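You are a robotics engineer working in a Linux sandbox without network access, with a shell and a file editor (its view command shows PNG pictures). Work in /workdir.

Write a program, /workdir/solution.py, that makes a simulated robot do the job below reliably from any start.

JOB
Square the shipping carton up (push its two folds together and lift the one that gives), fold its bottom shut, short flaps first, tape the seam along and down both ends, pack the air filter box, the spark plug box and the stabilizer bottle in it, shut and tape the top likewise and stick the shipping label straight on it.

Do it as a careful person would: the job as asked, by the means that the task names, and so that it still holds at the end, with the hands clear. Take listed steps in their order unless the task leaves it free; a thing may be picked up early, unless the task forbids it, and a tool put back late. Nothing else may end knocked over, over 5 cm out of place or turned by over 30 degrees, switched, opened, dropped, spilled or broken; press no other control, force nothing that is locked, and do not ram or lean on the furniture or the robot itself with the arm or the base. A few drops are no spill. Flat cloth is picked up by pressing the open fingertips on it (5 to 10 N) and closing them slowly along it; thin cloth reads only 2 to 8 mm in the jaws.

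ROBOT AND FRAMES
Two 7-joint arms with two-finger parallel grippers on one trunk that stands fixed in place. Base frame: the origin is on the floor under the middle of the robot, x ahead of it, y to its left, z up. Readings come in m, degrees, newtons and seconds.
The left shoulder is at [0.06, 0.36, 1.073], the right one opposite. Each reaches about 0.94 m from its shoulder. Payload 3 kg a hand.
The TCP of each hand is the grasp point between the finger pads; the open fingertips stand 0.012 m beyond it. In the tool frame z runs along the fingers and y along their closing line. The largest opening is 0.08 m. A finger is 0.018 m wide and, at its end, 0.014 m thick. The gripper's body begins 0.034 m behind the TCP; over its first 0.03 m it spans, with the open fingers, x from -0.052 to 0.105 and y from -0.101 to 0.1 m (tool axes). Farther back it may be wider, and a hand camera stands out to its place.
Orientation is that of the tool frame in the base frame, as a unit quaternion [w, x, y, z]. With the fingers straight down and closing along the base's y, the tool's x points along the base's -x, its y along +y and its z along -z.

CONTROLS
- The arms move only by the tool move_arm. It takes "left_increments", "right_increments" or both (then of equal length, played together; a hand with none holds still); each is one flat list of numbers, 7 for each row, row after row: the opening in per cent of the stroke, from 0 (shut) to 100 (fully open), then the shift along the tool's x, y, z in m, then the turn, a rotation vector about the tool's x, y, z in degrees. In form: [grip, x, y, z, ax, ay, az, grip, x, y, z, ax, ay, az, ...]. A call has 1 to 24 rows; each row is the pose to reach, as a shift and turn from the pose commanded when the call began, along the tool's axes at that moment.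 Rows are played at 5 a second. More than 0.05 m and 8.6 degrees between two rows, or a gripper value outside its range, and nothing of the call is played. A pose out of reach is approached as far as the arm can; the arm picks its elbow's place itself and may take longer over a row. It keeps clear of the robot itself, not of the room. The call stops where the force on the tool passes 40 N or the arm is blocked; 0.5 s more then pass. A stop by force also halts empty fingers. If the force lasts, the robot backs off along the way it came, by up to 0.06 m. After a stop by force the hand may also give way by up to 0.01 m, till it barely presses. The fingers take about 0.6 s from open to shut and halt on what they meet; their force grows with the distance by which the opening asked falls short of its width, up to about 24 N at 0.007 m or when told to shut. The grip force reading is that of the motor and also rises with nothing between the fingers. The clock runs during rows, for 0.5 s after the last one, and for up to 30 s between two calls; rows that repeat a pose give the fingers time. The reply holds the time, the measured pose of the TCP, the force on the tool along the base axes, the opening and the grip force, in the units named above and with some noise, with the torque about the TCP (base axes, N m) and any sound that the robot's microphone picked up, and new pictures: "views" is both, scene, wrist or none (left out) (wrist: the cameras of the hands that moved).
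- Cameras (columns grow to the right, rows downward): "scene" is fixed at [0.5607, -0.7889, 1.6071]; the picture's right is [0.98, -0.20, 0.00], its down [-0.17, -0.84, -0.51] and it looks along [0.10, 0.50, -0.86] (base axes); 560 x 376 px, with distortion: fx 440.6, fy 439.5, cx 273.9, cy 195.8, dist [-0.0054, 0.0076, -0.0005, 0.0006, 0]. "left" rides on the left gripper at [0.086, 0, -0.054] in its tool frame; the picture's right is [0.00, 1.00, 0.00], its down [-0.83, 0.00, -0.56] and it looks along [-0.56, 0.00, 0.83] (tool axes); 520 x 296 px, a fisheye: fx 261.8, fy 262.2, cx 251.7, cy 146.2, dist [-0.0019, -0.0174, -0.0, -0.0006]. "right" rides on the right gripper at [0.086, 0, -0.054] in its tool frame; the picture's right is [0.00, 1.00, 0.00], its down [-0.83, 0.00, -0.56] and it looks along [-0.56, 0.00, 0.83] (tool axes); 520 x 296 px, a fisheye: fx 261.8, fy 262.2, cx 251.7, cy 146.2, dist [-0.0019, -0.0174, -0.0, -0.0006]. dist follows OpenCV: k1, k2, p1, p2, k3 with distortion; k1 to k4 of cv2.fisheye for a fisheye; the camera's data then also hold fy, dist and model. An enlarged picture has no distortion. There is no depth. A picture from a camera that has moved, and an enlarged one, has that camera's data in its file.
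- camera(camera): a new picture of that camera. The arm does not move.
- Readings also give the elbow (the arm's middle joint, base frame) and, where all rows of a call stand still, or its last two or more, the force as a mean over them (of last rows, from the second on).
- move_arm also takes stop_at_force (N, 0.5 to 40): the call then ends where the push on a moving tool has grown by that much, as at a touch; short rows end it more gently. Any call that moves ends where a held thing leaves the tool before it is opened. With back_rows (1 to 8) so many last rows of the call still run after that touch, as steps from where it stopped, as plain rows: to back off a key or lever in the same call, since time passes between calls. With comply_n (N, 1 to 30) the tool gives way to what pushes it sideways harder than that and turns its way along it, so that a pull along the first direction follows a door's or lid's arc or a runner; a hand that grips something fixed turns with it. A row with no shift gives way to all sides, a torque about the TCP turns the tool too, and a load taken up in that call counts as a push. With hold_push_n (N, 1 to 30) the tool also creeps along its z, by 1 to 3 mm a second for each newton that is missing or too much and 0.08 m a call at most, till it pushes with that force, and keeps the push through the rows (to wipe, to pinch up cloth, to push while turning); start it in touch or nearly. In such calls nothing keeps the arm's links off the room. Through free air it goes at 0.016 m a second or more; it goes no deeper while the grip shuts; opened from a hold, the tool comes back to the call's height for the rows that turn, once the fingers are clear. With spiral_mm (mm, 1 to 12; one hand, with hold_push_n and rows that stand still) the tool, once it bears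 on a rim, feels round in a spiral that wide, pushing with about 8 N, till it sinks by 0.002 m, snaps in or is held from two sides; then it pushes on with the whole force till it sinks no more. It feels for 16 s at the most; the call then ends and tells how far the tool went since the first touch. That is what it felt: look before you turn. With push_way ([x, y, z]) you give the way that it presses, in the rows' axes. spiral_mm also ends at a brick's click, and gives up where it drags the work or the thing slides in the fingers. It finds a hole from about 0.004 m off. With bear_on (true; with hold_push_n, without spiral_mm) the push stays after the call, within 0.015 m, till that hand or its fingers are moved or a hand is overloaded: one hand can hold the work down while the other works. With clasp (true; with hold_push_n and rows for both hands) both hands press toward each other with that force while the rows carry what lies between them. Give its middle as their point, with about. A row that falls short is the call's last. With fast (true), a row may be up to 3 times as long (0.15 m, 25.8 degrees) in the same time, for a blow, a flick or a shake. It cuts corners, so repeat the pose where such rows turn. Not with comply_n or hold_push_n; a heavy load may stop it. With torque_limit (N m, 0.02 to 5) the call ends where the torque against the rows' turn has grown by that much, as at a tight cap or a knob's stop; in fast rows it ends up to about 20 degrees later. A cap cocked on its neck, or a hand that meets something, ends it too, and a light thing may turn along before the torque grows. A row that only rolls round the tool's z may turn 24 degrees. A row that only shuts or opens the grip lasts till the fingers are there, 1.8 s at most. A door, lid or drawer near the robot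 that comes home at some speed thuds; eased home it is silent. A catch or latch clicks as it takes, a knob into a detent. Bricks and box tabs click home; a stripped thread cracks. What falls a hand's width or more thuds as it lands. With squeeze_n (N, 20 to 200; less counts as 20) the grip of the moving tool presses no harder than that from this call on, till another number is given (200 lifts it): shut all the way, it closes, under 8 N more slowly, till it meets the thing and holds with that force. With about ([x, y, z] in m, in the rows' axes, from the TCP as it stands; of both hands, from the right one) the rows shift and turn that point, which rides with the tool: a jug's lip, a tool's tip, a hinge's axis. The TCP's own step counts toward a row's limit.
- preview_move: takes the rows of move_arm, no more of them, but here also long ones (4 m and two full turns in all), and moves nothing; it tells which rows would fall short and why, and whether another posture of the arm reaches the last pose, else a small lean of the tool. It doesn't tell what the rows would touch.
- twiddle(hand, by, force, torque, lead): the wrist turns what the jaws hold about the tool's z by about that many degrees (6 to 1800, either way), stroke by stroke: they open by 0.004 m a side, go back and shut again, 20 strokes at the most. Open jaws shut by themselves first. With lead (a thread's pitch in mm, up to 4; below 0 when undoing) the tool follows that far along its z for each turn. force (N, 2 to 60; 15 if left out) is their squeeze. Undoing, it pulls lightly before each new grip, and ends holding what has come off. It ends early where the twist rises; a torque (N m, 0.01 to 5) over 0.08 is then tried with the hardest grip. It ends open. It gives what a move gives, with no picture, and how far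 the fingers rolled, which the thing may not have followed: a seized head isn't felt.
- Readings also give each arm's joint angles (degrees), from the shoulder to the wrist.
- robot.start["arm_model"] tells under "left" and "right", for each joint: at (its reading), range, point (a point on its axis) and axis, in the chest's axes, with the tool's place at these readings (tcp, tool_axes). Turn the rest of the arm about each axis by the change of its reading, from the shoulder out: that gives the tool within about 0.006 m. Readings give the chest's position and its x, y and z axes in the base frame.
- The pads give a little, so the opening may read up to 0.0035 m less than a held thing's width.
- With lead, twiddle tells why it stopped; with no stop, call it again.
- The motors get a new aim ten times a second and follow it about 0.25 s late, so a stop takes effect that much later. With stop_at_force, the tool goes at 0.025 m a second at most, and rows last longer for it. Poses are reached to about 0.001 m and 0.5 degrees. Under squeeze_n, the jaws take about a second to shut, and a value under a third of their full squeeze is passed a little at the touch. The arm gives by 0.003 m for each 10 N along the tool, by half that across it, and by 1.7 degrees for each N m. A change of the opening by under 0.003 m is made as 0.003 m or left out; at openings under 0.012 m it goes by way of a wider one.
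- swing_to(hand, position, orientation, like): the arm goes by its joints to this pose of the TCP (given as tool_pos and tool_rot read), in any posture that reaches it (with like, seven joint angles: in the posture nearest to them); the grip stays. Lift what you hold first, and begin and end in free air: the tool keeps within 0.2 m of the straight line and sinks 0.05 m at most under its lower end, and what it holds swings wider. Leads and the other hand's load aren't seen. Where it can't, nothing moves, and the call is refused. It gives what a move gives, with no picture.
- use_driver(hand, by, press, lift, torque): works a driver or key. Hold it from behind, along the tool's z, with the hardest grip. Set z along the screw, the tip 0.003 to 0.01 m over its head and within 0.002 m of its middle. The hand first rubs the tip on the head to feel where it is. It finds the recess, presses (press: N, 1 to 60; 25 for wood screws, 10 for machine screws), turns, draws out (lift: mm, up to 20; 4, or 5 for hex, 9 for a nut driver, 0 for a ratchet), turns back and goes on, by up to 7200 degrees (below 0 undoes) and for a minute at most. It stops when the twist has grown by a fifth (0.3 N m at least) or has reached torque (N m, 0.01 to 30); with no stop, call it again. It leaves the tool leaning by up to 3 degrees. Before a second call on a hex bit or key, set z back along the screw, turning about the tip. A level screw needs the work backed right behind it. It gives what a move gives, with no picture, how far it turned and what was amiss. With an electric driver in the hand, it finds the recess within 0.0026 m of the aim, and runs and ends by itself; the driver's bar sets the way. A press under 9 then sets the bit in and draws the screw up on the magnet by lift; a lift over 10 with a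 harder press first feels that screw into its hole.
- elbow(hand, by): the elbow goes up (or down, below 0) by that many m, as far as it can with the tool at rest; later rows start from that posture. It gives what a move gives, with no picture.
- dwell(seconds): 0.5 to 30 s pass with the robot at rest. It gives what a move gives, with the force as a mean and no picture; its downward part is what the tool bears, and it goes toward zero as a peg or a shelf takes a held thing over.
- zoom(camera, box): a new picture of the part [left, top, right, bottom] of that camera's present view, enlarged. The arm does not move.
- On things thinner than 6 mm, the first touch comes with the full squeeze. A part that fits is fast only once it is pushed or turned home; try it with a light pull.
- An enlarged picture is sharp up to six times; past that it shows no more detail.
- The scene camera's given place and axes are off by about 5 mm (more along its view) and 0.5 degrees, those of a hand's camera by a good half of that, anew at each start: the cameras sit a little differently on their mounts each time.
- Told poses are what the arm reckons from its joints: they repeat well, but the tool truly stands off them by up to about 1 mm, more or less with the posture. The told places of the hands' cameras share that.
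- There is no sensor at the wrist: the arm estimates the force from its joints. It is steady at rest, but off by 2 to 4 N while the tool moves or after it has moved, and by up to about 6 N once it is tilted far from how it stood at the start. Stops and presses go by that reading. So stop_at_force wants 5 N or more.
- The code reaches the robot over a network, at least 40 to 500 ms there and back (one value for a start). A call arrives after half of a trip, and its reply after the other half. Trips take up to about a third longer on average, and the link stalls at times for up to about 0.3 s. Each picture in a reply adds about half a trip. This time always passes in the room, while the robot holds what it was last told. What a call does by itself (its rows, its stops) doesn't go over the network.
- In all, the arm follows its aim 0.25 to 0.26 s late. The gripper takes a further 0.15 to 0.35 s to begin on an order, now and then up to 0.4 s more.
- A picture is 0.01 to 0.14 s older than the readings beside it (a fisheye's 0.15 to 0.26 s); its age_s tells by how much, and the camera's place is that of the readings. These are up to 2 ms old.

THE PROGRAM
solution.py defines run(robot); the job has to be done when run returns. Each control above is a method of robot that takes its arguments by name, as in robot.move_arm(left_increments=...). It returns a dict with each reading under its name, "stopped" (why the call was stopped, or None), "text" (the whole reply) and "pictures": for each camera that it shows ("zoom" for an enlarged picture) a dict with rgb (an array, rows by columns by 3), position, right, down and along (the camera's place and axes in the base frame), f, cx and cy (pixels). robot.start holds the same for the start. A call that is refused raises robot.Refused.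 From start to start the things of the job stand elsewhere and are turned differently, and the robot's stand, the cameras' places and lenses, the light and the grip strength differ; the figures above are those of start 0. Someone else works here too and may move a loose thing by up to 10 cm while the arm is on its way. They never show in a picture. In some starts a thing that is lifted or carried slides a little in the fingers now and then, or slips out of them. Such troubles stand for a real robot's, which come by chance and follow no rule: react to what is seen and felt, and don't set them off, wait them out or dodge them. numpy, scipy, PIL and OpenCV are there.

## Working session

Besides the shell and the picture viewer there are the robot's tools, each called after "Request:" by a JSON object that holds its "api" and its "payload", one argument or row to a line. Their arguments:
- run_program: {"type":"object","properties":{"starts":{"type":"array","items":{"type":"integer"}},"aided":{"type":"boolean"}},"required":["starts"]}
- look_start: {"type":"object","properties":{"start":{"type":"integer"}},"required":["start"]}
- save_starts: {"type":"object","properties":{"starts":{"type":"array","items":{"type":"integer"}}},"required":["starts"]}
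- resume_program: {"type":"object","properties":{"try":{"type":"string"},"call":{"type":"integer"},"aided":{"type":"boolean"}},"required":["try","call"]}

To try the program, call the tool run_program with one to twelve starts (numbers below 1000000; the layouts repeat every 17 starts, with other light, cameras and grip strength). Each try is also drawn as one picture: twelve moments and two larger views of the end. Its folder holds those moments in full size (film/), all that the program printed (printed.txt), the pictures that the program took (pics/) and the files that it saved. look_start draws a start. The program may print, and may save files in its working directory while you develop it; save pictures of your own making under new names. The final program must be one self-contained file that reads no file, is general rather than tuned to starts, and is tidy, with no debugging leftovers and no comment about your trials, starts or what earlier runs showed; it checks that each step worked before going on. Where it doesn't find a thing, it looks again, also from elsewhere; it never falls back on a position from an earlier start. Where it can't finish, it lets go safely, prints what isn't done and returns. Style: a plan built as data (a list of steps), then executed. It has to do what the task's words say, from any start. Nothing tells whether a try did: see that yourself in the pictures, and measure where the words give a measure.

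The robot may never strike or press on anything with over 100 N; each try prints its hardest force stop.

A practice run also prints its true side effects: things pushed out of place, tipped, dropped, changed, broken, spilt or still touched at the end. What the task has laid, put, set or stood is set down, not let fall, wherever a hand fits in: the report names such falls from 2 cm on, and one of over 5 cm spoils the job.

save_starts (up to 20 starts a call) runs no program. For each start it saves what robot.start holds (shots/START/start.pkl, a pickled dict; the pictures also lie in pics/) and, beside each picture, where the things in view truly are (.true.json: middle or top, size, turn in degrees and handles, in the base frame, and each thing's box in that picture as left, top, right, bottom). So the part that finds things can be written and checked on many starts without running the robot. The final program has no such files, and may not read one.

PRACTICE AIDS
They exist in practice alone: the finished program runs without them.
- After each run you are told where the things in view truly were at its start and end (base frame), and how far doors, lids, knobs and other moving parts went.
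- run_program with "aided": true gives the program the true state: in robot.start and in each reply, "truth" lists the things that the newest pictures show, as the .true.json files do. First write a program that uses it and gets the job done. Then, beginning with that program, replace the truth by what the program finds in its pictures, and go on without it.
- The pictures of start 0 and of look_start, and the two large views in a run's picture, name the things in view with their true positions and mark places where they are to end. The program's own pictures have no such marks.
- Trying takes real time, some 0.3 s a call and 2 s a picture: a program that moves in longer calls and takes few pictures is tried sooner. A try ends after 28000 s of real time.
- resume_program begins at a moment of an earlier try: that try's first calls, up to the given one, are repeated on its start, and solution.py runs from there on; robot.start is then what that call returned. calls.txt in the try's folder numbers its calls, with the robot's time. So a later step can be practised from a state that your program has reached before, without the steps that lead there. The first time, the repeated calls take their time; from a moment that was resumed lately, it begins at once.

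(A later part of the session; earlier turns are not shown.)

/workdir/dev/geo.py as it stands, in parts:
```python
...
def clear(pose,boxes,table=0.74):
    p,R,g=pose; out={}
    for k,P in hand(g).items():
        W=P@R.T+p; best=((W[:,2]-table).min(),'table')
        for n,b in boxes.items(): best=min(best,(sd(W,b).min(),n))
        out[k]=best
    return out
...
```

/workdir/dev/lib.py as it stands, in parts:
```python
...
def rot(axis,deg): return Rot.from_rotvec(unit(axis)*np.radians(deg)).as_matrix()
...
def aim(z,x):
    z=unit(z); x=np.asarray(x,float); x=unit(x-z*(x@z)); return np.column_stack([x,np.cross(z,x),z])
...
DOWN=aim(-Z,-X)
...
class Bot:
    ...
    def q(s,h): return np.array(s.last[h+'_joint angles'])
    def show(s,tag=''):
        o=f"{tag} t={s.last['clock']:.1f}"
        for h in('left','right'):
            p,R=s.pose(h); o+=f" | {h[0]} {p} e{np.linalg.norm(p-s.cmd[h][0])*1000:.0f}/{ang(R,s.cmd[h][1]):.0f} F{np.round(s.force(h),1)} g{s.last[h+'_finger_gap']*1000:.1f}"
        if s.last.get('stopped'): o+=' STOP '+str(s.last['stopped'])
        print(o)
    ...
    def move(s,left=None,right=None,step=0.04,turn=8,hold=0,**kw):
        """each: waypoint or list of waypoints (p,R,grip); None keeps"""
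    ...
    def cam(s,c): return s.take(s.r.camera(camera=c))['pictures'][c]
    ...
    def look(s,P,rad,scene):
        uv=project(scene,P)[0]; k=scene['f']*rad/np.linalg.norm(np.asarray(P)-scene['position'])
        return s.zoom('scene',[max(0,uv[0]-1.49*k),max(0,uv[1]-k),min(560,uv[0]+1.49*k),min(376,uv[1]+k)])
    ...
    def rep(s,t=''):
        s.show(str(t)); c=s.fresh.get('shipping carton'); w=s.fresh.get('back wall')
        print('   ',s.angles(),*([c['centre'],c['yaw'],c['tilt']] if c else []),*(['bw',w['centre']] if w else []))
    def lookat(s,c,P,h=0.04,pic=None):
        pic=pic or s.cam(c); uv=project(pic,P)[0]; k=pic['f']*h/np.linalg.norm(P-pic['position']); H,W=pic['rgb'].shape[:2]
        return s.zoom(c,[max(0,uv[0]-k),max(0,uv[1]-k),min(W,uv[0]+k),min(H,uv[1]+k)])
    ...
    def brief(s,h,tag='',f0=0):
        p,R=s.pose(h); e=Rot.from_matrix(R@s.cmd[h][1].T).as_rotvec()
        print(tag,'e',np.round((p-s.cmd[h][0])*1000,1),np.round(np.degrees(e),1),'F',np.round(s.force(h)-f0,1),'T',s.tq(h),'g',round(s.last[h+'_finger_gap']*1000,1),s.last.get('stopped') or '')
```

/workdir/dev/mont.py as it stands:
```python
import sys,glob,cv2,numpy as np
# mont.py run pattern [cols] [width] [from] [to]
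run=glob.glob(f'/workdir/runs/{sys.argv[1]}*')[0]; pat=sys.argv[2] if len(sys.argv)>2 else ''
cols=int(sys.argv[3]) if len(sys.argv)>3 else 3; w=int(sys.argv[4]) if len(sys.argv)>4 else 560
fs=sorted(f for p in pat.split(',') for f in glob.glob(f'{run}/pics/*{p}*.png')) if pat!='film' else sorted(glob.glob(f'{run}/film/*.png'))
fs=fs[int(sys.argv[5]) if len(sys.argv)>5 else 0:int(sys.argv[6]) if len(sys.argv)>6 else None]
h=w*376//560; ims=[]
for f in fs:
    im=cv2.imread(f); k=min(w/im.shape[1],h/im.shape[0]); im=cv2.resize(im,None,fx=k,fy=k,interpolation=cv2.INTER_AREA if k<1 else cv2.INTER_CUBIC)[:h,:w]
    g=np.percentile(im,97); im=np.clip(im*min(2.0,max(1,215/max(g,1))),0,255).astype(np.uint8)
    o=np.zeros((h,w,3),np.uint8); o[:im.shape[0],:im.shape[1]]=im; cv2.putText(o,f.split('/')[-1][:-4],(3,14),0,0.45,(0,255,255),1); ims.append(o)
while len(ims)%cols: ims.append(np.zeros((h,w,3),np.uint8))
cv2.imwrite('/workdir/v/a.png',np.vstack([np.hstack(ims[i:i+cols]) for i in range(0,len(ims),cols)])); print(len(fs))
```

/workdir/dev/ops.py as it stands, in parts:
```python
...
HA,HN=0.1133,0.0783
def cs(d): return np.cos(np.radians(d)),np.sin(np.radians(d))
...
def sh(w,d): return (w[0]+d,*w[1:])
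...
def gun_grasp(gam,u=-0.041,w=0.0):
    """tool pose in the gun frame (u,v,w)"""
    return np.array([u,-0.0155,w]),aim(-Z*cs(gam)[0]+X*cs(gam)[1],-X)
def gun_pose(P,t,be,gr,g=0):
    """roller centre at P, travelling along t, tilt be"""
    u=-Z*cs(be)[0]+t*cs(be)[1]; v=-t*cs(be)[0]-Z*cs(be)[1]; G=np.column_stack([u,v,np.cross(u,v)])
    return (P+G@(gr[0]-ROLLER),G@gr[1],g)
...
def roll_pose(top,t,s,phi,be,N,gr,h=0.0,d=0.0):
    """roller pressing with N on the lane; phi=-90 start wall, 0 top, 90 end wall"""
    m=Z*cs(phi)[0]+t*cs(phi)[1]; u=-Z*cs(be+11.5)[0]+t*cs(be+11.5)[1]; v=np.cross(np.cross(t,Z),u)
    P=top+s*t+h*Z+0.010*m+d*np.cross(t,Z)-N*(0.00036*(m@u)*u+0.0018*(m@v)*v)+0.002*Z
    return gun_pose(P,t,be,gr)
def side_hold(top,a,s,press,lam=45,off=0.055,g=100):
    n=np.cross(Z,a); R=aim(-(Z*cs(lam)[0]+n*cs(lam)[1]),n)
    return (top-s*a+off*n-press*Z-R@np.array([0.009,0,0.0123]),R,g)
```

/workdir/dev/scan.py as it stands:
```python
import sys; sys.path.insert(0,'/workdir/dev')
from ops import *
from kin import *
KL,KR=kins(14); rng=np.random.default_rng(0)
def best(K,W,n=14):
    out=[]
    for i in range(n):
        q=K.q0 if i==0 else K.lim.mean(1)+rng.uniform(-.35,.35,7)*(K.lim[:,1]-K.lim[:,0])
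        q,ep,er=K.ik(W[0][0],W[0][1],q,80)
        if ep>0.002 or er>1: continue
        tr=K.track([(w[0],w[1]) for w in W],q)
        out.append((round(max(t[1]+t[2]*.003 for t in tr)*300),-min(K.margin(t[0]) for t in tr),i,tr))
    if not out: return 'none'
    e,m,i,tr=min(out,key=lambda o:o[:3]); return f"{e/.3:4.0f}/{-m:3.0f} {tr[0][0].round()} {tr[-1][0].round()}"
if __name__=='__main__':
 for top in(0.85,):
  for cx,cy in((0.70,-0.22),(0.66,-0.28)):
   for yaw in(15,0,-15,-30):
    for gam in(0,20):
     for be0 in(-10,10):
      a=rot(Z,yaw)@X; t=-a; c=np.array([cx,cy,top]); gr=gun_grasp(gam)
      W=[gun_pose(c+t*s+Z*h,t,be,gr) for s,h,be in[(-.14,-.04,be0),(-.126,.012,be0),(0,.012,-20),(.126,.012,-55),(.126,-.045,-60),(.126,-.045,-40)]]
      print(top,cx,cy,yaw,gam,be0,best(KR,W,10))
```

View /workdir/v/b.png

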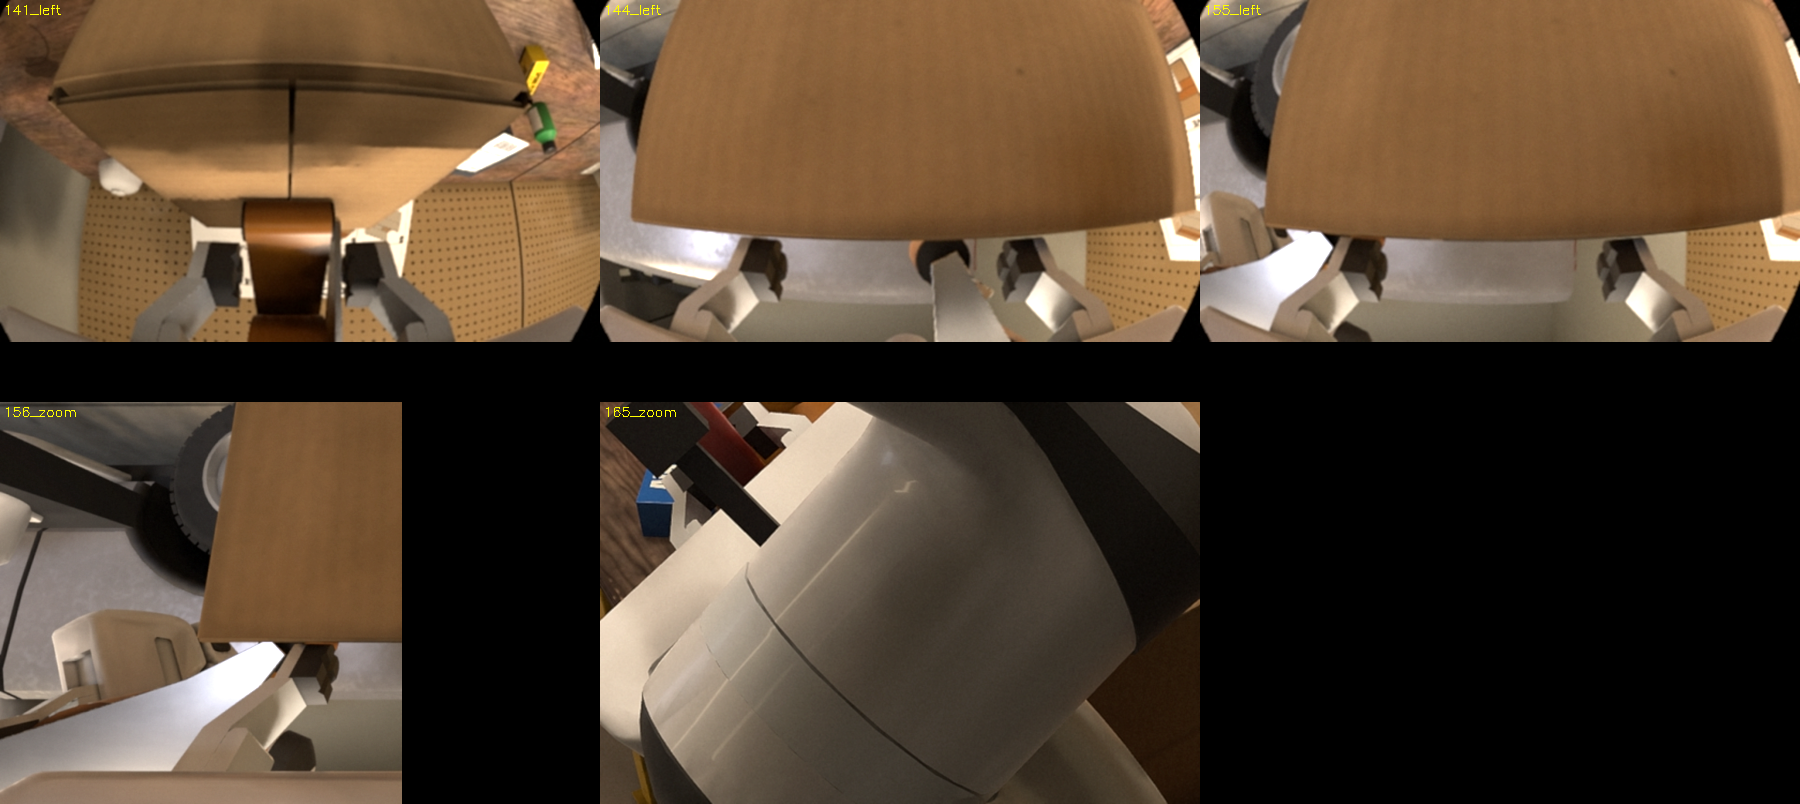

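```bash
cd /workdir
cat > solution.py <<'E'
import sys,time; sys.path.insert(0,'/workdir/dev')
from ops import *
def run(robot):
    b=Bot(robot); b.grip={'left':100,'right':0}
    a=X; n=Y; t=-a; c=np.array([0.7015,-0.2495,0.8665]); top=c+0.0522*Z; gr=gun_grasp(0,w=0.004)
    r=lambda s,phi,be,N,h=0: roll_pose(top,t,s,phi,be,N,gr,h); f0=np.array([1.6,-0.5,-1.2])
    g=lambda s,h,be: gun_pose(top+s*t+(h+0.002)*Z,t,be,gr)
    b.cmd['right']=r(0.100,0,-15,7)[:2]; b.cmd['left']=side_hold(top,a,0.02,0.008)[:2]
    b.move(left=side_hold(top,a,0.02,0.014),step=0.004,hold=2); b.brief('left')
    for w,tag in((r(0.107,0,-15,6),'107'),(g(0.118,0.010,-25),'a'),(g(0.129,0.006,-45),'b'),(g(0.131,-0.014,-60),'c'),(r(0.1133,90,-60,0,-0.014),'0N'),(r(0.1133,90,-60,3,-0.014),'3N'),(r(0.1133,90,-60,6,-0.014),'6N'),(r(0.1133,90,-60,6,-0.03),'h30'),(r(0.1133,90,-60,6,-0.05),'h50')):
        b.move(right=w,step=0.006,turn=3,hold=2); b.brief('right',tag,f0)
    b.rep(); b.brief('left'); print(b.q('right')); b.cam('left')
    for be in(-52,-46,-42,-38,-34,-30):
        b.move(right=r(0.1133,90,be,3,-0.05),step=0.006,turn=2,hold=2); b.brief('right',f'be {be}',f0)
    b.cam('left'); b.rep()
E
```

```text
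(no output)
```

Request:
{"api": "resume_program", "payload": {
  "try": "042_start14",
  "call": 104,
  "aided": true
}}

```text
start 14: the program ran to its end; ended at 256 s after 18 calls; force stops 0; side effects: pk carton back bottom is still touched; pk gun is still touched; picture: runs/043_start14/film.png
truly, at the start (base frame, m): shipping carton middle [0.665, -0.193, 0.742], turned -93.0 degrees; air filter box middle [0.626, 0.103, 0.756], turned 55.0 degrees; shipping carton inside top [0.62, -0.191, 0.818], turned -93.0 degrees; spark plug box middle [0.751, 0.049, 0.753], turned 20.0 degrees; stabilizer bottle middle [0.834, 0.151, 0.779], turned 73.0 degrees; shipping label middle [0.865, 0.033, 0.815], turned -108.0 degrees; shipping carton back bottom flap middle [0.568, -0.338, 0.751], turned to 0.0 degrees (shut 90.0, open 0.0); shipping carton front bottom flap middle [0.576, -0.189, 0.742], turned to 0.0 degrees (shut 90.0, open 0.0); shipping carton left bottom flap middle [0.581, -0.154, 0.748], turned to 0.0 degrees (shut 90.0, open 0.0); shipping carton back wall middle [0.657, -0.343, 0.751], turned to 178.0 degrees (shut 90.0, open 0.0); shipping carton right bottom flap middle [0.571, -0.374, 0.744], turned to -0.0 degrees (shut 90.0, open 0.0); shipping carton left wall middle [0.666, -0.158, 0.748], turned to 2.0 degrees (shut 90.0, open 0.0); shipping carton right wall middle [0.655, -0.378, 0.744], turned to 2.0 degrees (shut 90.0, open 0.0); shipping carton back top flap middle [0.746, -0.347, 0.751], turned to 0.0 degrees (shut 90.0, open 0.0); shipping carton front top flap middle [0.753, -0.198, 0.742], turned to 0.0 degrees (shut 90.0, open 0.0); shipping carton left top flap middle [0.751, -0.162, 0.748], turned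 to 0.0 degrees (shut 90.0, open 0.0)
truly, at the end (base frame, m): shipping carton middle [0.703, -0.327, 0.866], turned 0.0 degrees; air filter box middle [0.626, 0.103, 0.756], turned 55.0 degrees; shipping carton back bottom flap middle [0.703, -0.211, 0.917], turned to 90.3 degrees (shut 90.0, open 0.0); red tape gun middle [0.554, -0.25, 1.019], turned -1.0 degrees; shipping carton back wall middle [0.703, -0.173, 0.866], turned to 90.1 degrees (shut 90.0, open 0.0); shipping carton front bottom flap middle [0.703, -0.289, 0.917], turned to 90.3 degrees (shut 90.0, open 0.0); shipping carton back top flap middle [0.703, -0.174, 0.778], turned to 0.8 degrees (shut 90.0, open 0.0); shipping carton left top flap middle [0.591, -0.25, 0.782], turned to 0.0 degrees (shut 90.0, open 0.0); shipping carton front top flap middle [0.703, -0.326, 0.778], turned to 0.8 degrees (shut 90.0, open 0.0); label feeder middle [0.889, 0.025, 0.777], turned -108.0 degrees; carton leaflet middle [1.103, -0.222, 0.873], turned -93.0 degrees
truly, parts that move: shipping carton back bottom flap turns from 90 (shut) to 0 (open) degrees: 0 at the start, 0 to 90.3 on the way, 90.3 at the end; shipping carton front bottom flap turns from 90 (shut) to 0 (open) degrees: 0 at the start, 0 to 90.3 on the way, 90.3 at the end; shipping carton left bottom flap turns from 90 (shut) to 0 (open) degrees: 0 at the start, 0 to 90 on the way, 90 at the end; shipping carton back wall turns from 90 (shut) to 0 (open) degrees: 178 at the start, 90.1 to 178 on the way, 90.1 at the end; shipping carton right bottom flap turns from 90 (shut) to 0 (open) degrees: -0 at the start, -0 to -0 on the way, -0 at the end; shipping carton left wall turns from 90 (shut) to 0 (open) degrees: 2 at the start, 2 to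 89.9 on the way, 89.9 at the end; shipping carton right wall turns from 90 (shut) to 0 (open) degrees: 2 at the start, 2 to 89.9 on the way, 89.9 at the end; shipping carton back top flap turns from 90 (shut) to 0 (open) degrees: 0 at the start, 0 to 0.8 on the way, 0.8 at the end
 e [ 2.3 -0.  13.6] [-0.6 -0.1 -0.1] F [ 2.4  2.1 22.3] T [-0.16  0.51  0.05] g 79.6 
107 e [-0.6  0.1  0.4] [-0.2  0.1  0.1] F [0.9 0.8 6.9] T [0.03 0.12 0.59] g 22.1 
a e [-0.3 -0.4 -1.9] [-0.3 -0.1  0.3] F [ 0.2  0.1 -1.4] T [0.05 0.34 0.49] g 22.1 
b e [-0.3 -0.7 -1.3] [-0.3  0.   0.3] F [0.3 0.5 1.2] T [-0.29  0.52  0.46] g 22.1 
c e [-0.6 -1.  -1.5] [-0.2  0.2  0. ] F [1.1 0.2 0.9] T [-0.33  0.46  0.56] g 22.1 
   ** heard: rip
0N e [-2.1 -0.7 -1.5] [-0.4  1.   0.1] F [-4.5  0.9  0.9] T [-0.16  1.02  0.46] g 21.9 
3N e [-2.9 -0.3 -1.7] [-0.3  1.3  0.1] F [-6.6  0.5  1.5] T [-0.15  1.16  0.42] g 22.1 
6N e [-3.4 -0.9 -1.8] [-0.3  1.5  0.3] F [-7.2  0.1  0.8] T [-0.17  1.16  0.36] g 22.2 
   ** heard: rip
h30 e [-3.  -0.7 -1.3] [-0.3  1.3  0.2] F [-8.2 -0.4  2.8] T [-0.22  1.    0.43] g 22.2 
   ** heard: rip
h50 e [-2.8 -0.6 -1. ] [-0.3  1.3  0.2] F [-8.9  0.2  4.5] T [-0.33  1.    0.55] g 22.3 
 t=245.5 | l [ 0.6839 -0.1925  0.9334] e14/1 F[ 1.8  2.5 22.6] g79.6 | r [ 0.4408 -0.2541  0.9985] e3/1 F[-7.3 -0.3  3.3] g22.3
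    bbf=90 bw=90 fbf=90 ftf=1 lbf=90 ltf=0 lw=90 rw=90 [0.703, -0.327, 0.866] 0.0 90 bw [0.702, -0.173, 0.866]
 e [ 2.4 -0.3 13.6] [-0.6 -0.1 -0.2] F [ 1.8  2.5 22.6] T [-0.1   0.45 -0.01] g 79.6 
[-28.    4.8  11.6 148.   74.6  96.5 -32.1]
be -52 e [-1.3 -1.3 -1.5] [-0.4  0.8  0.3] F [-3.  1. -2.] T [0.04 0.86 0.44] g 22.3 
be -46 e [-1.8 -1.3 -2. ] [-0.2  0.8  0.2] F [-3.4  0.7  0.3] T [-0.06  0.91  0.46] g 22.3 
   ** heard: snap
be -42 e [-1.9 -1.1 -1.7] [-0.3  1.   0.3] F [-5.  -0.5  0.5] T [-0.4   1.17  0.39] g 22.3 
be -38 e [-1.8 -0.6 -1.4] [-0.2  1.3  0.3] F [-6.  -0.5  0.3] T [-0.36  1.12  0.52] g 22.5 
be -34 e [-2.4 -0.5 -1.5] [-0.4  1.3  0.2] F [-6.7  0.   1.2] T [-0.16  1.02  0.34] g 22.6 
be -30 e [-2.4 -0.9 -1.1] [-0.2  1.1  0.2] F [-7.3  0.2  2.8] T [-0.19  1.1   0.38] g 22.9 
 t=255.3 | l [ 0.684  -0.1924  0.9334] e14/1 F[ 1.7  2.4 22.2] g79.6 | r [ 0.5212 -0.2544  1.049 ] e3/1 F[-5.7 -0.3  1.6] g22.9
    bbf=90 btf=1 bw=90 fbf=90 ftf=1 lbf=90 ltf=0 lw=90 [0.703, -0.327, 0.866] 0.0 90 bw [0.703, -0.173, 0.866]
```

```bash
cd /workdir
cat runs/043_start14/calls.txt | tail -12 | tr '\n' ';'; cat > solution.py <<'E'
import sys,time; sys.path.insert(0,'/workdir/dev')
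from ops import *
def run(robot):
    b=Bot(robot); b.grip={'left':100,'right':0}
    a=X; n=Y; t=-a; c=np.array([0.703,-0.250,0.8665]); top=c+0.0522*Z; gr=gun_grasp(0,w=0.004)
    g=lambda s,h,be,d=0: gun_pose(top+s*t+(h+0.002)*Z+d*n,t,be,gr)
    G=rot(Z,1); g0=np.array([0.797,-0.508,0.769]); P,R=g0+G@gr[0],G@gr[1]
    b.move(right=[g(0.15,-0.04,-45),g(0.15,0.04,-45)],step=0.02,hold=1); b.brief('right')
    b.move(left=[side_hold(top,a,0.02,-0.03),sh(side_hold(top,a,0.06,-0.15),0.08*Y)],hold=2,views='wrist')
    b.move(right=[g(0.05,0.06,-35,-0.2),(P+[-0.05,-0.03,0.36],R),(P+0.03*Z,R)],hold=1); b.brief('right'); print(b.q('right'))
    b.move(right=(P+0.001*Z,R),step=0.01,hold=1); b.brief('right')
    b.move(right=[(P+0.001*Z,R,70)]*4+[(P+0.15*Z,R,70)],hold=1); print(b.fresh.get('red tape gun'))
    b.move(right=(np.array([0.55,-0.25,1.10]),DOWN,100),hold=3,views='both'); b.lookat('right',top,0.15)
    b.move(right=(np.array([0.45,-0.25,0.95]),rot(Y,-30)@DOWN,100),hold=3,views='wrist'); b.lookat('right',top+0.11*t,0.08)
    b.move(right=(np.array([0.45,-0.50,1.1]),DOWN,100),hold=3); b.look(top,0.15,b.cam('scene')); b.rep()
E
```

```text
111 241.0 s move_arm;112 242.1 s move_arm;113 243.7 s move_arm;114 245.5 s move_arm;115 245.5 s camera;116 247.3 s move_arm;117 249.1 s move_arm;118 250.7 s move_arm;119 252.2 s move_arm;120 253.8 s move_arm;121 255.3 s move_arm;122 255.4 s camera;
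```

Request:
{"api": "resume_program", "payload": {
  "try": "043_start14",
  "call": 118,
  "aided": true
}}

```text
start 14: the program ran to its end; ended at 275 s after 15 calls; force stops 0; side effects: none; picture: runs/044_start14/film.png
truly, at the start (base frame, m): shipping carton middle [0.665, -0.193, 0.742], turned -93.0 degrees; air filter box middle [0.626, 0.103, 0.756], turned 55.0 degrees; shipping carton inside top [0.62, -0.191, 0.818], turned -93.0 degrees; spark plug box middle [0.751, 0.049, 0.753], turned 20.0 degrees; stabilizer bottle middle [0.834, 0.151, 0.779], turned 73.0 degrees; shipping label middle [0.865, 0.033, 0.815], turned -108.0 degrees; shipping carton back bottom flap middle [0.568, -0.338, 0.751], turned to 0.0 degrees (shut 90.0, open 0.0); shipping carton front bottom flap middle [0.576, -0.189, 0.742], turned to 0.0 degrees (shut 90.0, open 0.0); shipping carton left bottom flap middle [0.581, -0.154, 0.748], turned to 0.0 degrees (shut 90.0, open 0.0); shipping carton back wall middle [0.657, -0.343, 0.751], turned to 178.0 degrees (shut 90.0, open 0.0); shipping carton right bottom flap middle [0.571, -0.374, 0.744], turned to -0.0 degrees (shut 90.0, open 0.0); shipping carton left wall middle [0.666, -0.158, 0.748], turned to 2.0 degrees (shut 90.0, open 0.0); shipping carton right wall middle [0.655, -0.378, 0.744], turned to 2.0 degrees (shut 90.0, open 0.0); shipping carton back top flap middle [0.746, -0.347, 0.751], turned to 0.0 degrees (shut 90.0, open 0.0); shipping carton front top flap middle [0.753, -0.198, 0.742], turned to 0.0 degrees (shut 90.0, open 0.0); shipping carton left top flap middle [0.751, -0.162, 0.748], turned to 0.0 degrees (shut 90.0, open 0.0)
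truly, at the end (base frame, m): shipping carton middle [0.702, -0.327, 0.866], turned 0.0 degrees; air filter box middle [0.626, 0.103, 0.756], turned 55.0 degrees; shipping carton inside top [0.702, -0.25, 0.911], turned 0.0 degrees; spark plug box middle [0.751, 0.049, 0.753], turned 20.0 degrees; stabilizer bottle middle [0.834, 0.151, 0.779], turned 73.0 degrees; shipping label middle [0.865, 0.033, 0.815], turned -108.0 degrees; shipping carton back bottom flap middle [0.702, -0.211, 0.917], turned to 90.3 degrees (shut 90.0, open 0.0); shipping carton left bottom flap middle [0.628, -0.25, 0.913], turned to 90.0 degrees (shut 90.0, open 0.0); shipping carton back wall middle [0.702, -0.173, 0.866], turned to 90.1 degrees (shut 90.0, open 0.0); shipping carton front bottom flap middle [0.702, -0.288, 0.917], turned to 90.3 degrees (shut 90.0, open 0.0); shipping carton right bottom flap middle [0.776, -0.25, 0.913], turned to 90.0 degrees (shut 90.0, open 0.0); shipping carton left wall middle [0.59, -0.25, 0.866], turned to 89.9 degrees (shut 90.0, open 0.0); shipping carton right wall middle [0.814, -0.249, 0.866], turned to 89.9 degrees (shut 90.0, open 0.0); shipping carton back top flap middle [0.702, -0.173, 0.778], turned to 0.8 degrees (shut 90.0, open 0.0); shipping carton left top flap middle [0.59, -0.25, 0.782], turned to 0.0 degrees (shut 90.0, open 0.0); shipping carton front top flap middle [0.702, -0.326, 0.778], turned to 0.8 degrees (shut 90.0, open 0.0)
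truly, parts that move: shipping carton back bottom flap turns from 90 (shut) to 0 (open) degrees: 0 at the start, 0 to 90.3 on the way, 90.3 at the end; shipping carton front bottom flap turns from 90 (shut) to 0 (open) degrees: 0 at the start, 0 to 90.3 on the way, 90.3 at the end; shipping carton left bottom flap turns from 90 (shut) to 0 (open) degrees: 0 at the start, 0 to 90 on the way, 90 at the end; shipping carton back wall turns from 90 (shut) to 0 (open) degrees: 178 at the start, 90.1 to 178 on the way, 90.1 at the end; shipping carton right bottom flap turns from 90 (shut) to 0 (open) degrees: -0 at the start, -0 to 90 on the way, 90 at the end; shipping carton left wall turns from 90 (shut) to 0 (open) degrees: 2 at the start, 2 to 89.9 on the way, 89.9 at the end; shipping carton right wall turns from 90 (shut) to 0 (open) degrees: 2 at the start, 2 to 89.9 on the way, 89.9 at the end; shipping carton back top flap turns from 90 (shut) to 0 (open) degrees: 0 at the start, 0 to 0.8 on the way, 0.8 at the end
 e [ 0.4 -0.4 -0.3] [ 0.2 -0.8 -0.2] F [ 1.6  0.2 -2.6] T [0.02 0.42 0.42] g 22.3 
 e [ 4.  -1.1  4.1] [ 0.  -0.9 -0.3] F [ 1.2  0.9 -2.9] T [-0.13  0.31  0.16] g 22.1 
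[-13.8  49.1   0.6  84.4  -0.4  45.6 -13.8]
 e [ 4.5 -1.5  3.8] [ 0.  -0.9 -0.3] F [ 1.  -0.4 -4.2] T [0.06 0.27 0.38] g 22.1 
{'name': 'red tape gun', 'centre': [0.801, -0.509, 0.769], 'size': [0.307, 0.125, 0.058], 'yaw': 1.0, 'tilt': 0, 'foot_top_z': [0.74, 0.798], 'handles': [[0.708, -0.527, 0.769]]}
 t=275.2 | l [ 0.6413 -0.1147  1.0711] e13/1 F[0.4 2.4 0.2] g79.6 | r [ 0.4502 -0.5002  1.0991] e1/1 F[0.1 1.1 0.7] g80.0
    bbf=90 btf=1 bw=90 fbf=90 ftf=1 lbf=90 ltf=0 lw=90 rbf=90 rw=90 [0.702, -0.327, 0.866] 0.0 90 bw [0.702, -0.173, 0.866]
```

```bash
cd /workdir; python3 dev/mont.py 044 zoom,left,right 3 600 1
```

```text
7
```

View /workdir/v/a.png

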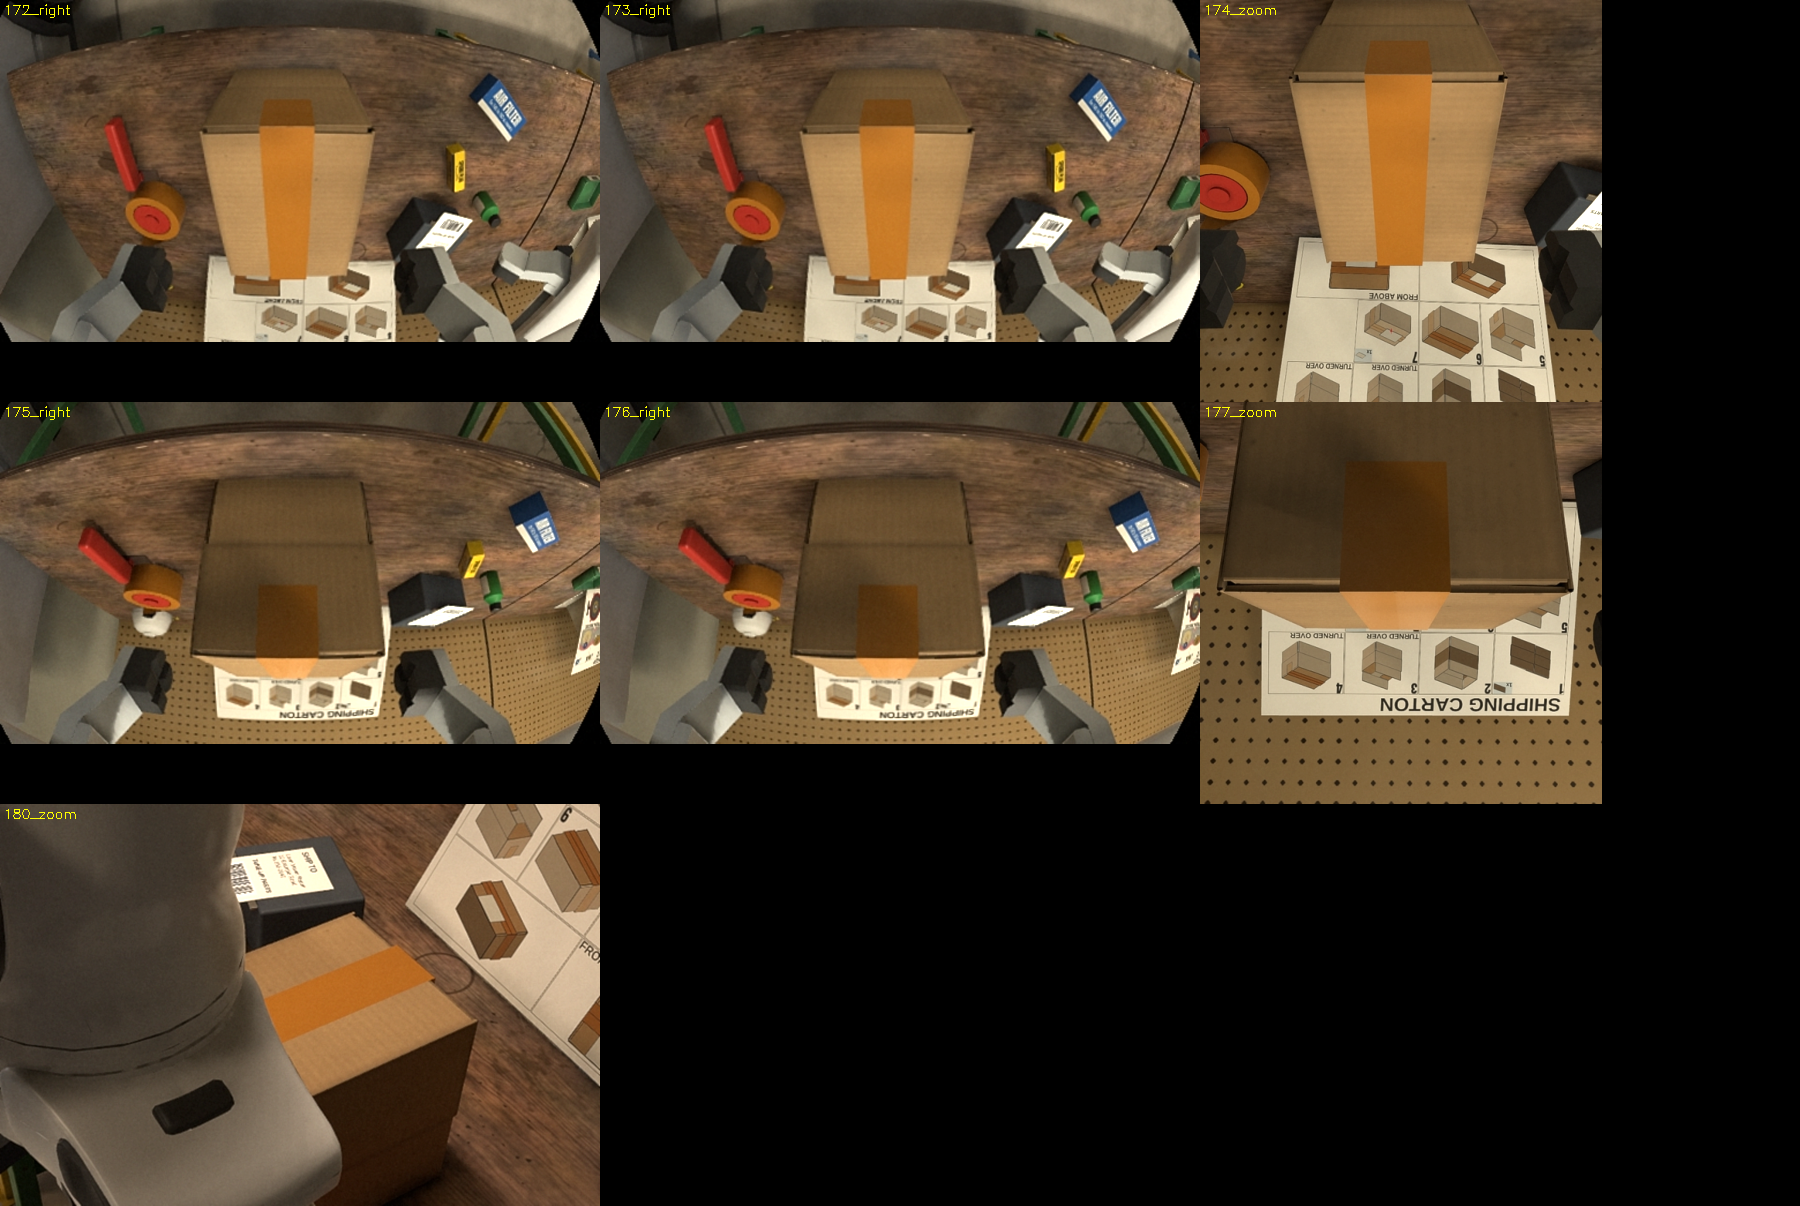

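```bash
cd /workdir
cat >> dev/ops.py <<'E'
def cpath(c0,M0,c1,M1,n=10,up=0.012,lo=0.0522,via=None):
    """carton poses; M columns a,n,open-top direction"""
    rv=Rot.from_matrix(M1@M0.T).as_rotvec(); out=[]
    for k,f in enumerate([0,*np.linspace(0,1,n+1),1]):
        M=Rot.from_rotvec(rv*f).as_matrix()@M0; c=c0+(c1-c0)*f
        low=abs(M[2,0])*HA+abs(M[2,1])*HN+abs(M[2,2])*(lo if M[2,2]>0 else 0.1265)
        out.append((np.array([c[0],c[1],0.74+low+(up if 0<k<n+2 else 0)]),M))
    return out
def held(path,P,R,g):
    c0,M0=path[0]; return [(c+M@M0.T@(P-c0),M@M0.T@R,g) for c,M in path]
def clasp(c,n,off,w,half=HN,p=13,sq=0.004):
    """left (+n side) and right hand poses"""
    o=[]
    for s in(1,-1):
        R=aim(-s*n*cs(p)[0]-w*cs(p)[1],w); o.append((c+off+s*n*(half-sq)-R@np.array([0.009,0,0.0123]),R))
    return o
E
cat > /tmp/t.py <<'E'
import sys; sys.path.insert(0,'/workdir/dev')
from scan import *
from geo import *
c=np.array([0.702,-0.25,0.8665]); M0=np.column_stack([X,-Y,-Z]); M1=rot(Y,90)@M0
for cx in(0.66,0.72):
  c1=np.array([cx,-0.25,0.853]); pa=cpath(c,M0,c1,M1)
  for w0 in(-25,-45):
    (PL,RL),(PR,RR)=clasp(c,Y,-0.055*X+0.012*Z,rot(Y,w0)@Z)
    L=held(pa,PL,RL,50); R=held(pa,PR,RR,50)
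    print(cx,w0,'L',best(KL,L,3),'R',best(KR,R,3),min(min(v[0] for v in clear(w,{}).values()) for w in L).round(3))
  for p in(15,30):
   for xs in(1,-1):
    for yaw in(-90,90):
      z=X*cs(p)[0]-Z*cs(p)[1]; R=aim(z,xs*Z); P=c1+[-0.1265+0.016,-0.0767,0.06]
      M2=rot(Z,yaw)@rot(Y,90)@M1; pb=cpath(c1,M1,np.array([0.66,-0.25,0.79]),M2)
      print('  B',p,xs,yaw,best(KR,held(pb,P,R,0),3))
E
python3 /tmp/t.py
```

```text
0.66 -25 L    0/  4 [10. 56. 32. 86. 94. 39. 10.] [ 22.  59.   9.  72.  90.  70. 115.] R    0/ 18 [-16.  40.  -1. 106.  74.  87.   7.] [  6.  56. -32.  85.  84. 121. 101.] 0.069
0.66 -45 L    0/ 22 [  9.  57.  34.  86. 101.  39. -16.] [14. 59. 24. 74. 79. 58. 96.] R    0/ 35 [-17.  40.  -1. 108.  79.  87. -14.] [-12.  47.  -6.  89.  67. 103.  84.] 0.056
  B 15 1 -90 none
  B 15 1 90 none
  B 15 -1 -90 none
  B 15 -1 90 none
  B 30 1 -90  167/  1 [106.  77. -78. 152. 158.  43.  97.] [-48.  57.  64.  92. 157. -32. 103.]
  B 30 1 90    0/  6 [106.  77. -78. 152. 158.  43.  97.] [ 67.  78. -78.  78.  45.  78.  87.]
  B 30 -1 -90    0/  6 [  84.  -71. -100.  154. -158.   52.   95.] [ 111.  -33. -113.  132.    0.   36.   85.]
  B 30 -1 90    0/  6 [ -96.   71.   80.  154. -158.   52.   95.] [-15.  61.  59.  75. -73.  94. -42.]
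0.72 -25 L   27/  1 [10. 56. 32. 86. 94. 39. 10.] [ 25.  72.   3.  48.  90.  73. 118.] R    0/  8 [ -0.  42. -19. 106.  83.  96.   6.] [  1.  65. -29.  66.  90. 121. 111.] 0.069
0.72 -45 L    0/ 12 [  9.  57.  34.  86. 101.  39. -16.] [ 26.  70.   2.  51.  90.  70. 106.] R    0/ 27 [-17.  40.  -1. 108.  79.  87. -14.] [-12.  58.  -6.  71.  70. 105.  91.] 0.056
  B 15 1 -90 none
  B 15 1 90 none
  B 15 -1 -90 none
  B 15 -1 90 none
  B 30 1 -90    0/  9 [ -85.   64.   78.  143. -155.   46.  -79.] [-81.  66.  80. 129. -47.  50. -62.]
  B 30 1 90    0/  8 [ 96.  75. -78. 142. 156.  42.  95.] [ 67.  79. -78.  77.  46.  78.  87.]
  B 30 -1 -90    0/  9 [-83. -82. 102. 142. 155.  44. -78.] [-114.  -41.  105.  126.   74.   76.   40.]
  B 30 -1 90    0/  6 [  93.  -72. -101.  144. -155.   50.   93.] [ 158.  -83.  -92.   76. -102.  113.  -41.]
```

```bash
cd /workdir; cat > /tmp/t.py <<'E'
import sys; sys.path.insert(0,'/workdir/dev')
from scan import *
from geo import *
M0=np.column_stack([X,-Y,-Z]); M1=rot(Y,90)@M0
for cx,cy in((0.64,-0.25),(0.70,-0.25),(0.66,-0.32)):
  c1=np.array([cx,cy,0.853])
  for p in(30,45):
   for xs in(1,-1):
    for yaw in(90,):
      z=X*cs(p)[0]-Z*cs(p)[1]; R=aim(z,xs*Z); P=c1+[-0.1265+0.016,0.0767,0.06]
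      M2=rot(Z,yaw)@rot(Y,90)@M1; pb=cpath(c1,M1,np.array([0.66,cy,0.79]),M2)
      print('  L',cx,cy,p,xs,yaw,best(KL,held(pb,P,R,0),5))
E
python3 /tmp/t.py
```

```text
  L 0.64 -0.25 30 1 90    0/ 46 [  37.   35.   23.  104. -100.   55.  -52.] [  6.  53.  46.  92. -21.  29. -40.]
  L 0.64 -0.25 30 -1 90  107/  1 [  -4.   85.   83.  109. -145.   98.  105.] [ 70.  46. -34.  88.  67.  47.  93.]
  L 0.64 -0.25 45 1 90    0/ 57 [ 77.  35. -28. 105. -53.  26. -78.] [ 26.  42.  22.  94.  53.  24. -96.]
  L 0.64 -0.25 45 -1 90    0/ 28 [ 91.  42. -45. 107. -34.  19.  91.] [ 56.  41. -16.  92.  79.  40.  75.]
  L 0.7 -0.25 30 1 90    0/ 53 [ 52.  39.  -2.  96. -91.  41. -56.] [ 17.  46.  32.  93.   2.  28. -55.]
  L 0.7 -0.25 30 -1 90    0/ 28 [-80. -64. 117. 103. -17.   9.  90.] [-95. -60. 120.  87.  88.  62.  90.]
  L 0.7 -0.25 45 1 90    0/ 55 [ 66.  40. -22.  96. -52.  26. -83.] [ 22.  43.  28.  95.  47.  22. -93.]
  L 0.7 -0.25 45 -1 90    0/ 29 [-95. -48. 135.  99. -21.  17.  78.] [-97. -56. 125.  92. 104.  61.  76.]
  L 0.66 -0.32 30 1 90    0/ 49 [ 82.  49. -33.  88. -62.  33. -65.] [ 41.  50.   9.  76.  24.  35. -62.]
  L 0.66 -0.32 30 -1 90    0/ 19 [108.  80. -70.  92.  23.  20.  65.] [ 82.  67. -59.  71.  88.  62. 100.]
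  L 0.66 -0.32 45 1 90    0/ 48 [ 87.  51. -41.  89. -21.  27. -98.] [ 45.  48.   3.  80.  61.  31. -91.]
  L 0.66 -0.32 45 -1 90    0/ 29 [103.  70. -64.  89.  31.  29.  50.] [ 72.  55. -36.  78.  90.  49.  84.]
```

```bash
cd /workdir; tail -3 runs/044_start14/calls.txt; cat > solution.py <<'E'
import sys,time; sys.path.insert(0,'/workdir/dev')
from ops import *
def run(robot):
    b=Bot(robot); b.grip={'left':100,'right':100}
    c=np.array([0.702,-0.25,0.8665]); M0=np.column_stack([X,-Y,-Z]); M1=rot(Y,90)@M0
    c1=np.array([0.67,-0.25,0.853]); pa=cpath(c,M0,c1,M1,n=14)
    (PL,RL),(PR,RR)=clasp(c,Y,-0.055*X+0.012*Z,rot(Y,-40)@Z,sq=0.005)
    L=held(pa,PL,RL,50); R=held(pa,PR,RR,50)
    b.move(left=[sh(L[0],0.04*Y+0.14*Z),sh(L[0],0.02*Y)],right=[sh(R[0],-0.04*Y+0.14*Z),sh(R[0],-0.02*Y)],hold=1); b.show('pre'); print(b.q('left'),b.q('right'))
    b.move(left=L[0],right=R[0],step=0.006,hold=2,views='both'); b.rep('clasp')
    b.move(left=L[1],right=R[1],step=0.006,hold=2,views='both'); b.rep('lift')
    b.move(left=L[2:9],right=R[2:9],step=0.01,turn=4,hold=0,views='both'); b.rep('half')
    b.move(left=L[9:],right=R[9:],step=0.006,turn=4,hold=2,views='both'); b.rep('down'); print(b.q('left'),b.q('right'))
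    b.move(left=[sh(L[-1],0.02*Y),sh(L[-1],0.08*Y+0.05*Z)],right=[sh(R[-1],-0.02*Y),sh(R[-1],-0.15*Y+0.1*Z)],step=0.02,hold=1,views='both'); b.rep('free')
    b.move(right=(np.array([0.5,-0.55,1.1]),DOWN,100))
    p=35; z=X*cs(p)[0]-Z*cs(p)[1]; Rp=aim(z,Z); P=c1+[-0.1265+0.013,0.0767,0.06]
    M2=rot(Z,90)@rot(Y,90)@M1; pb=cpath(c1,M1,np.array([0.66,-0.25,0.79]),M2,n=14); W=held(pb,P,Rp,0)
    b.move(left=[(P+[-0.08,0.12,0.08],rot(Z,-45)@Rp,60),(P-0.05*z,Rp,60)],hold=2,views='wrist'); b.brief('left'); print(b.q('left'))
    b.move(left=(P,Rp,60),step=0.02,hold=1); b.move(left=(P,Rp,0),hold=4,views='both'); b.rep('pinch')
    for k in(1,5,9,13):
        b.move(left=W[k:k+4],step=0.02,turn=5,hold=1,views='both'); b.rep(k)
    b.move(left=[(W[-1][0],W[-1][1],50)]*3+[(W[-1][0]-0.06*W[-1][1][:,2],W[-1][1],50)],hold=2,views='both'); b.rep('free'); print(b.q('left'))
E
```

```text
131 275.2 s move_arm
132 275.3 s camera
133 275.3 s zoom
```

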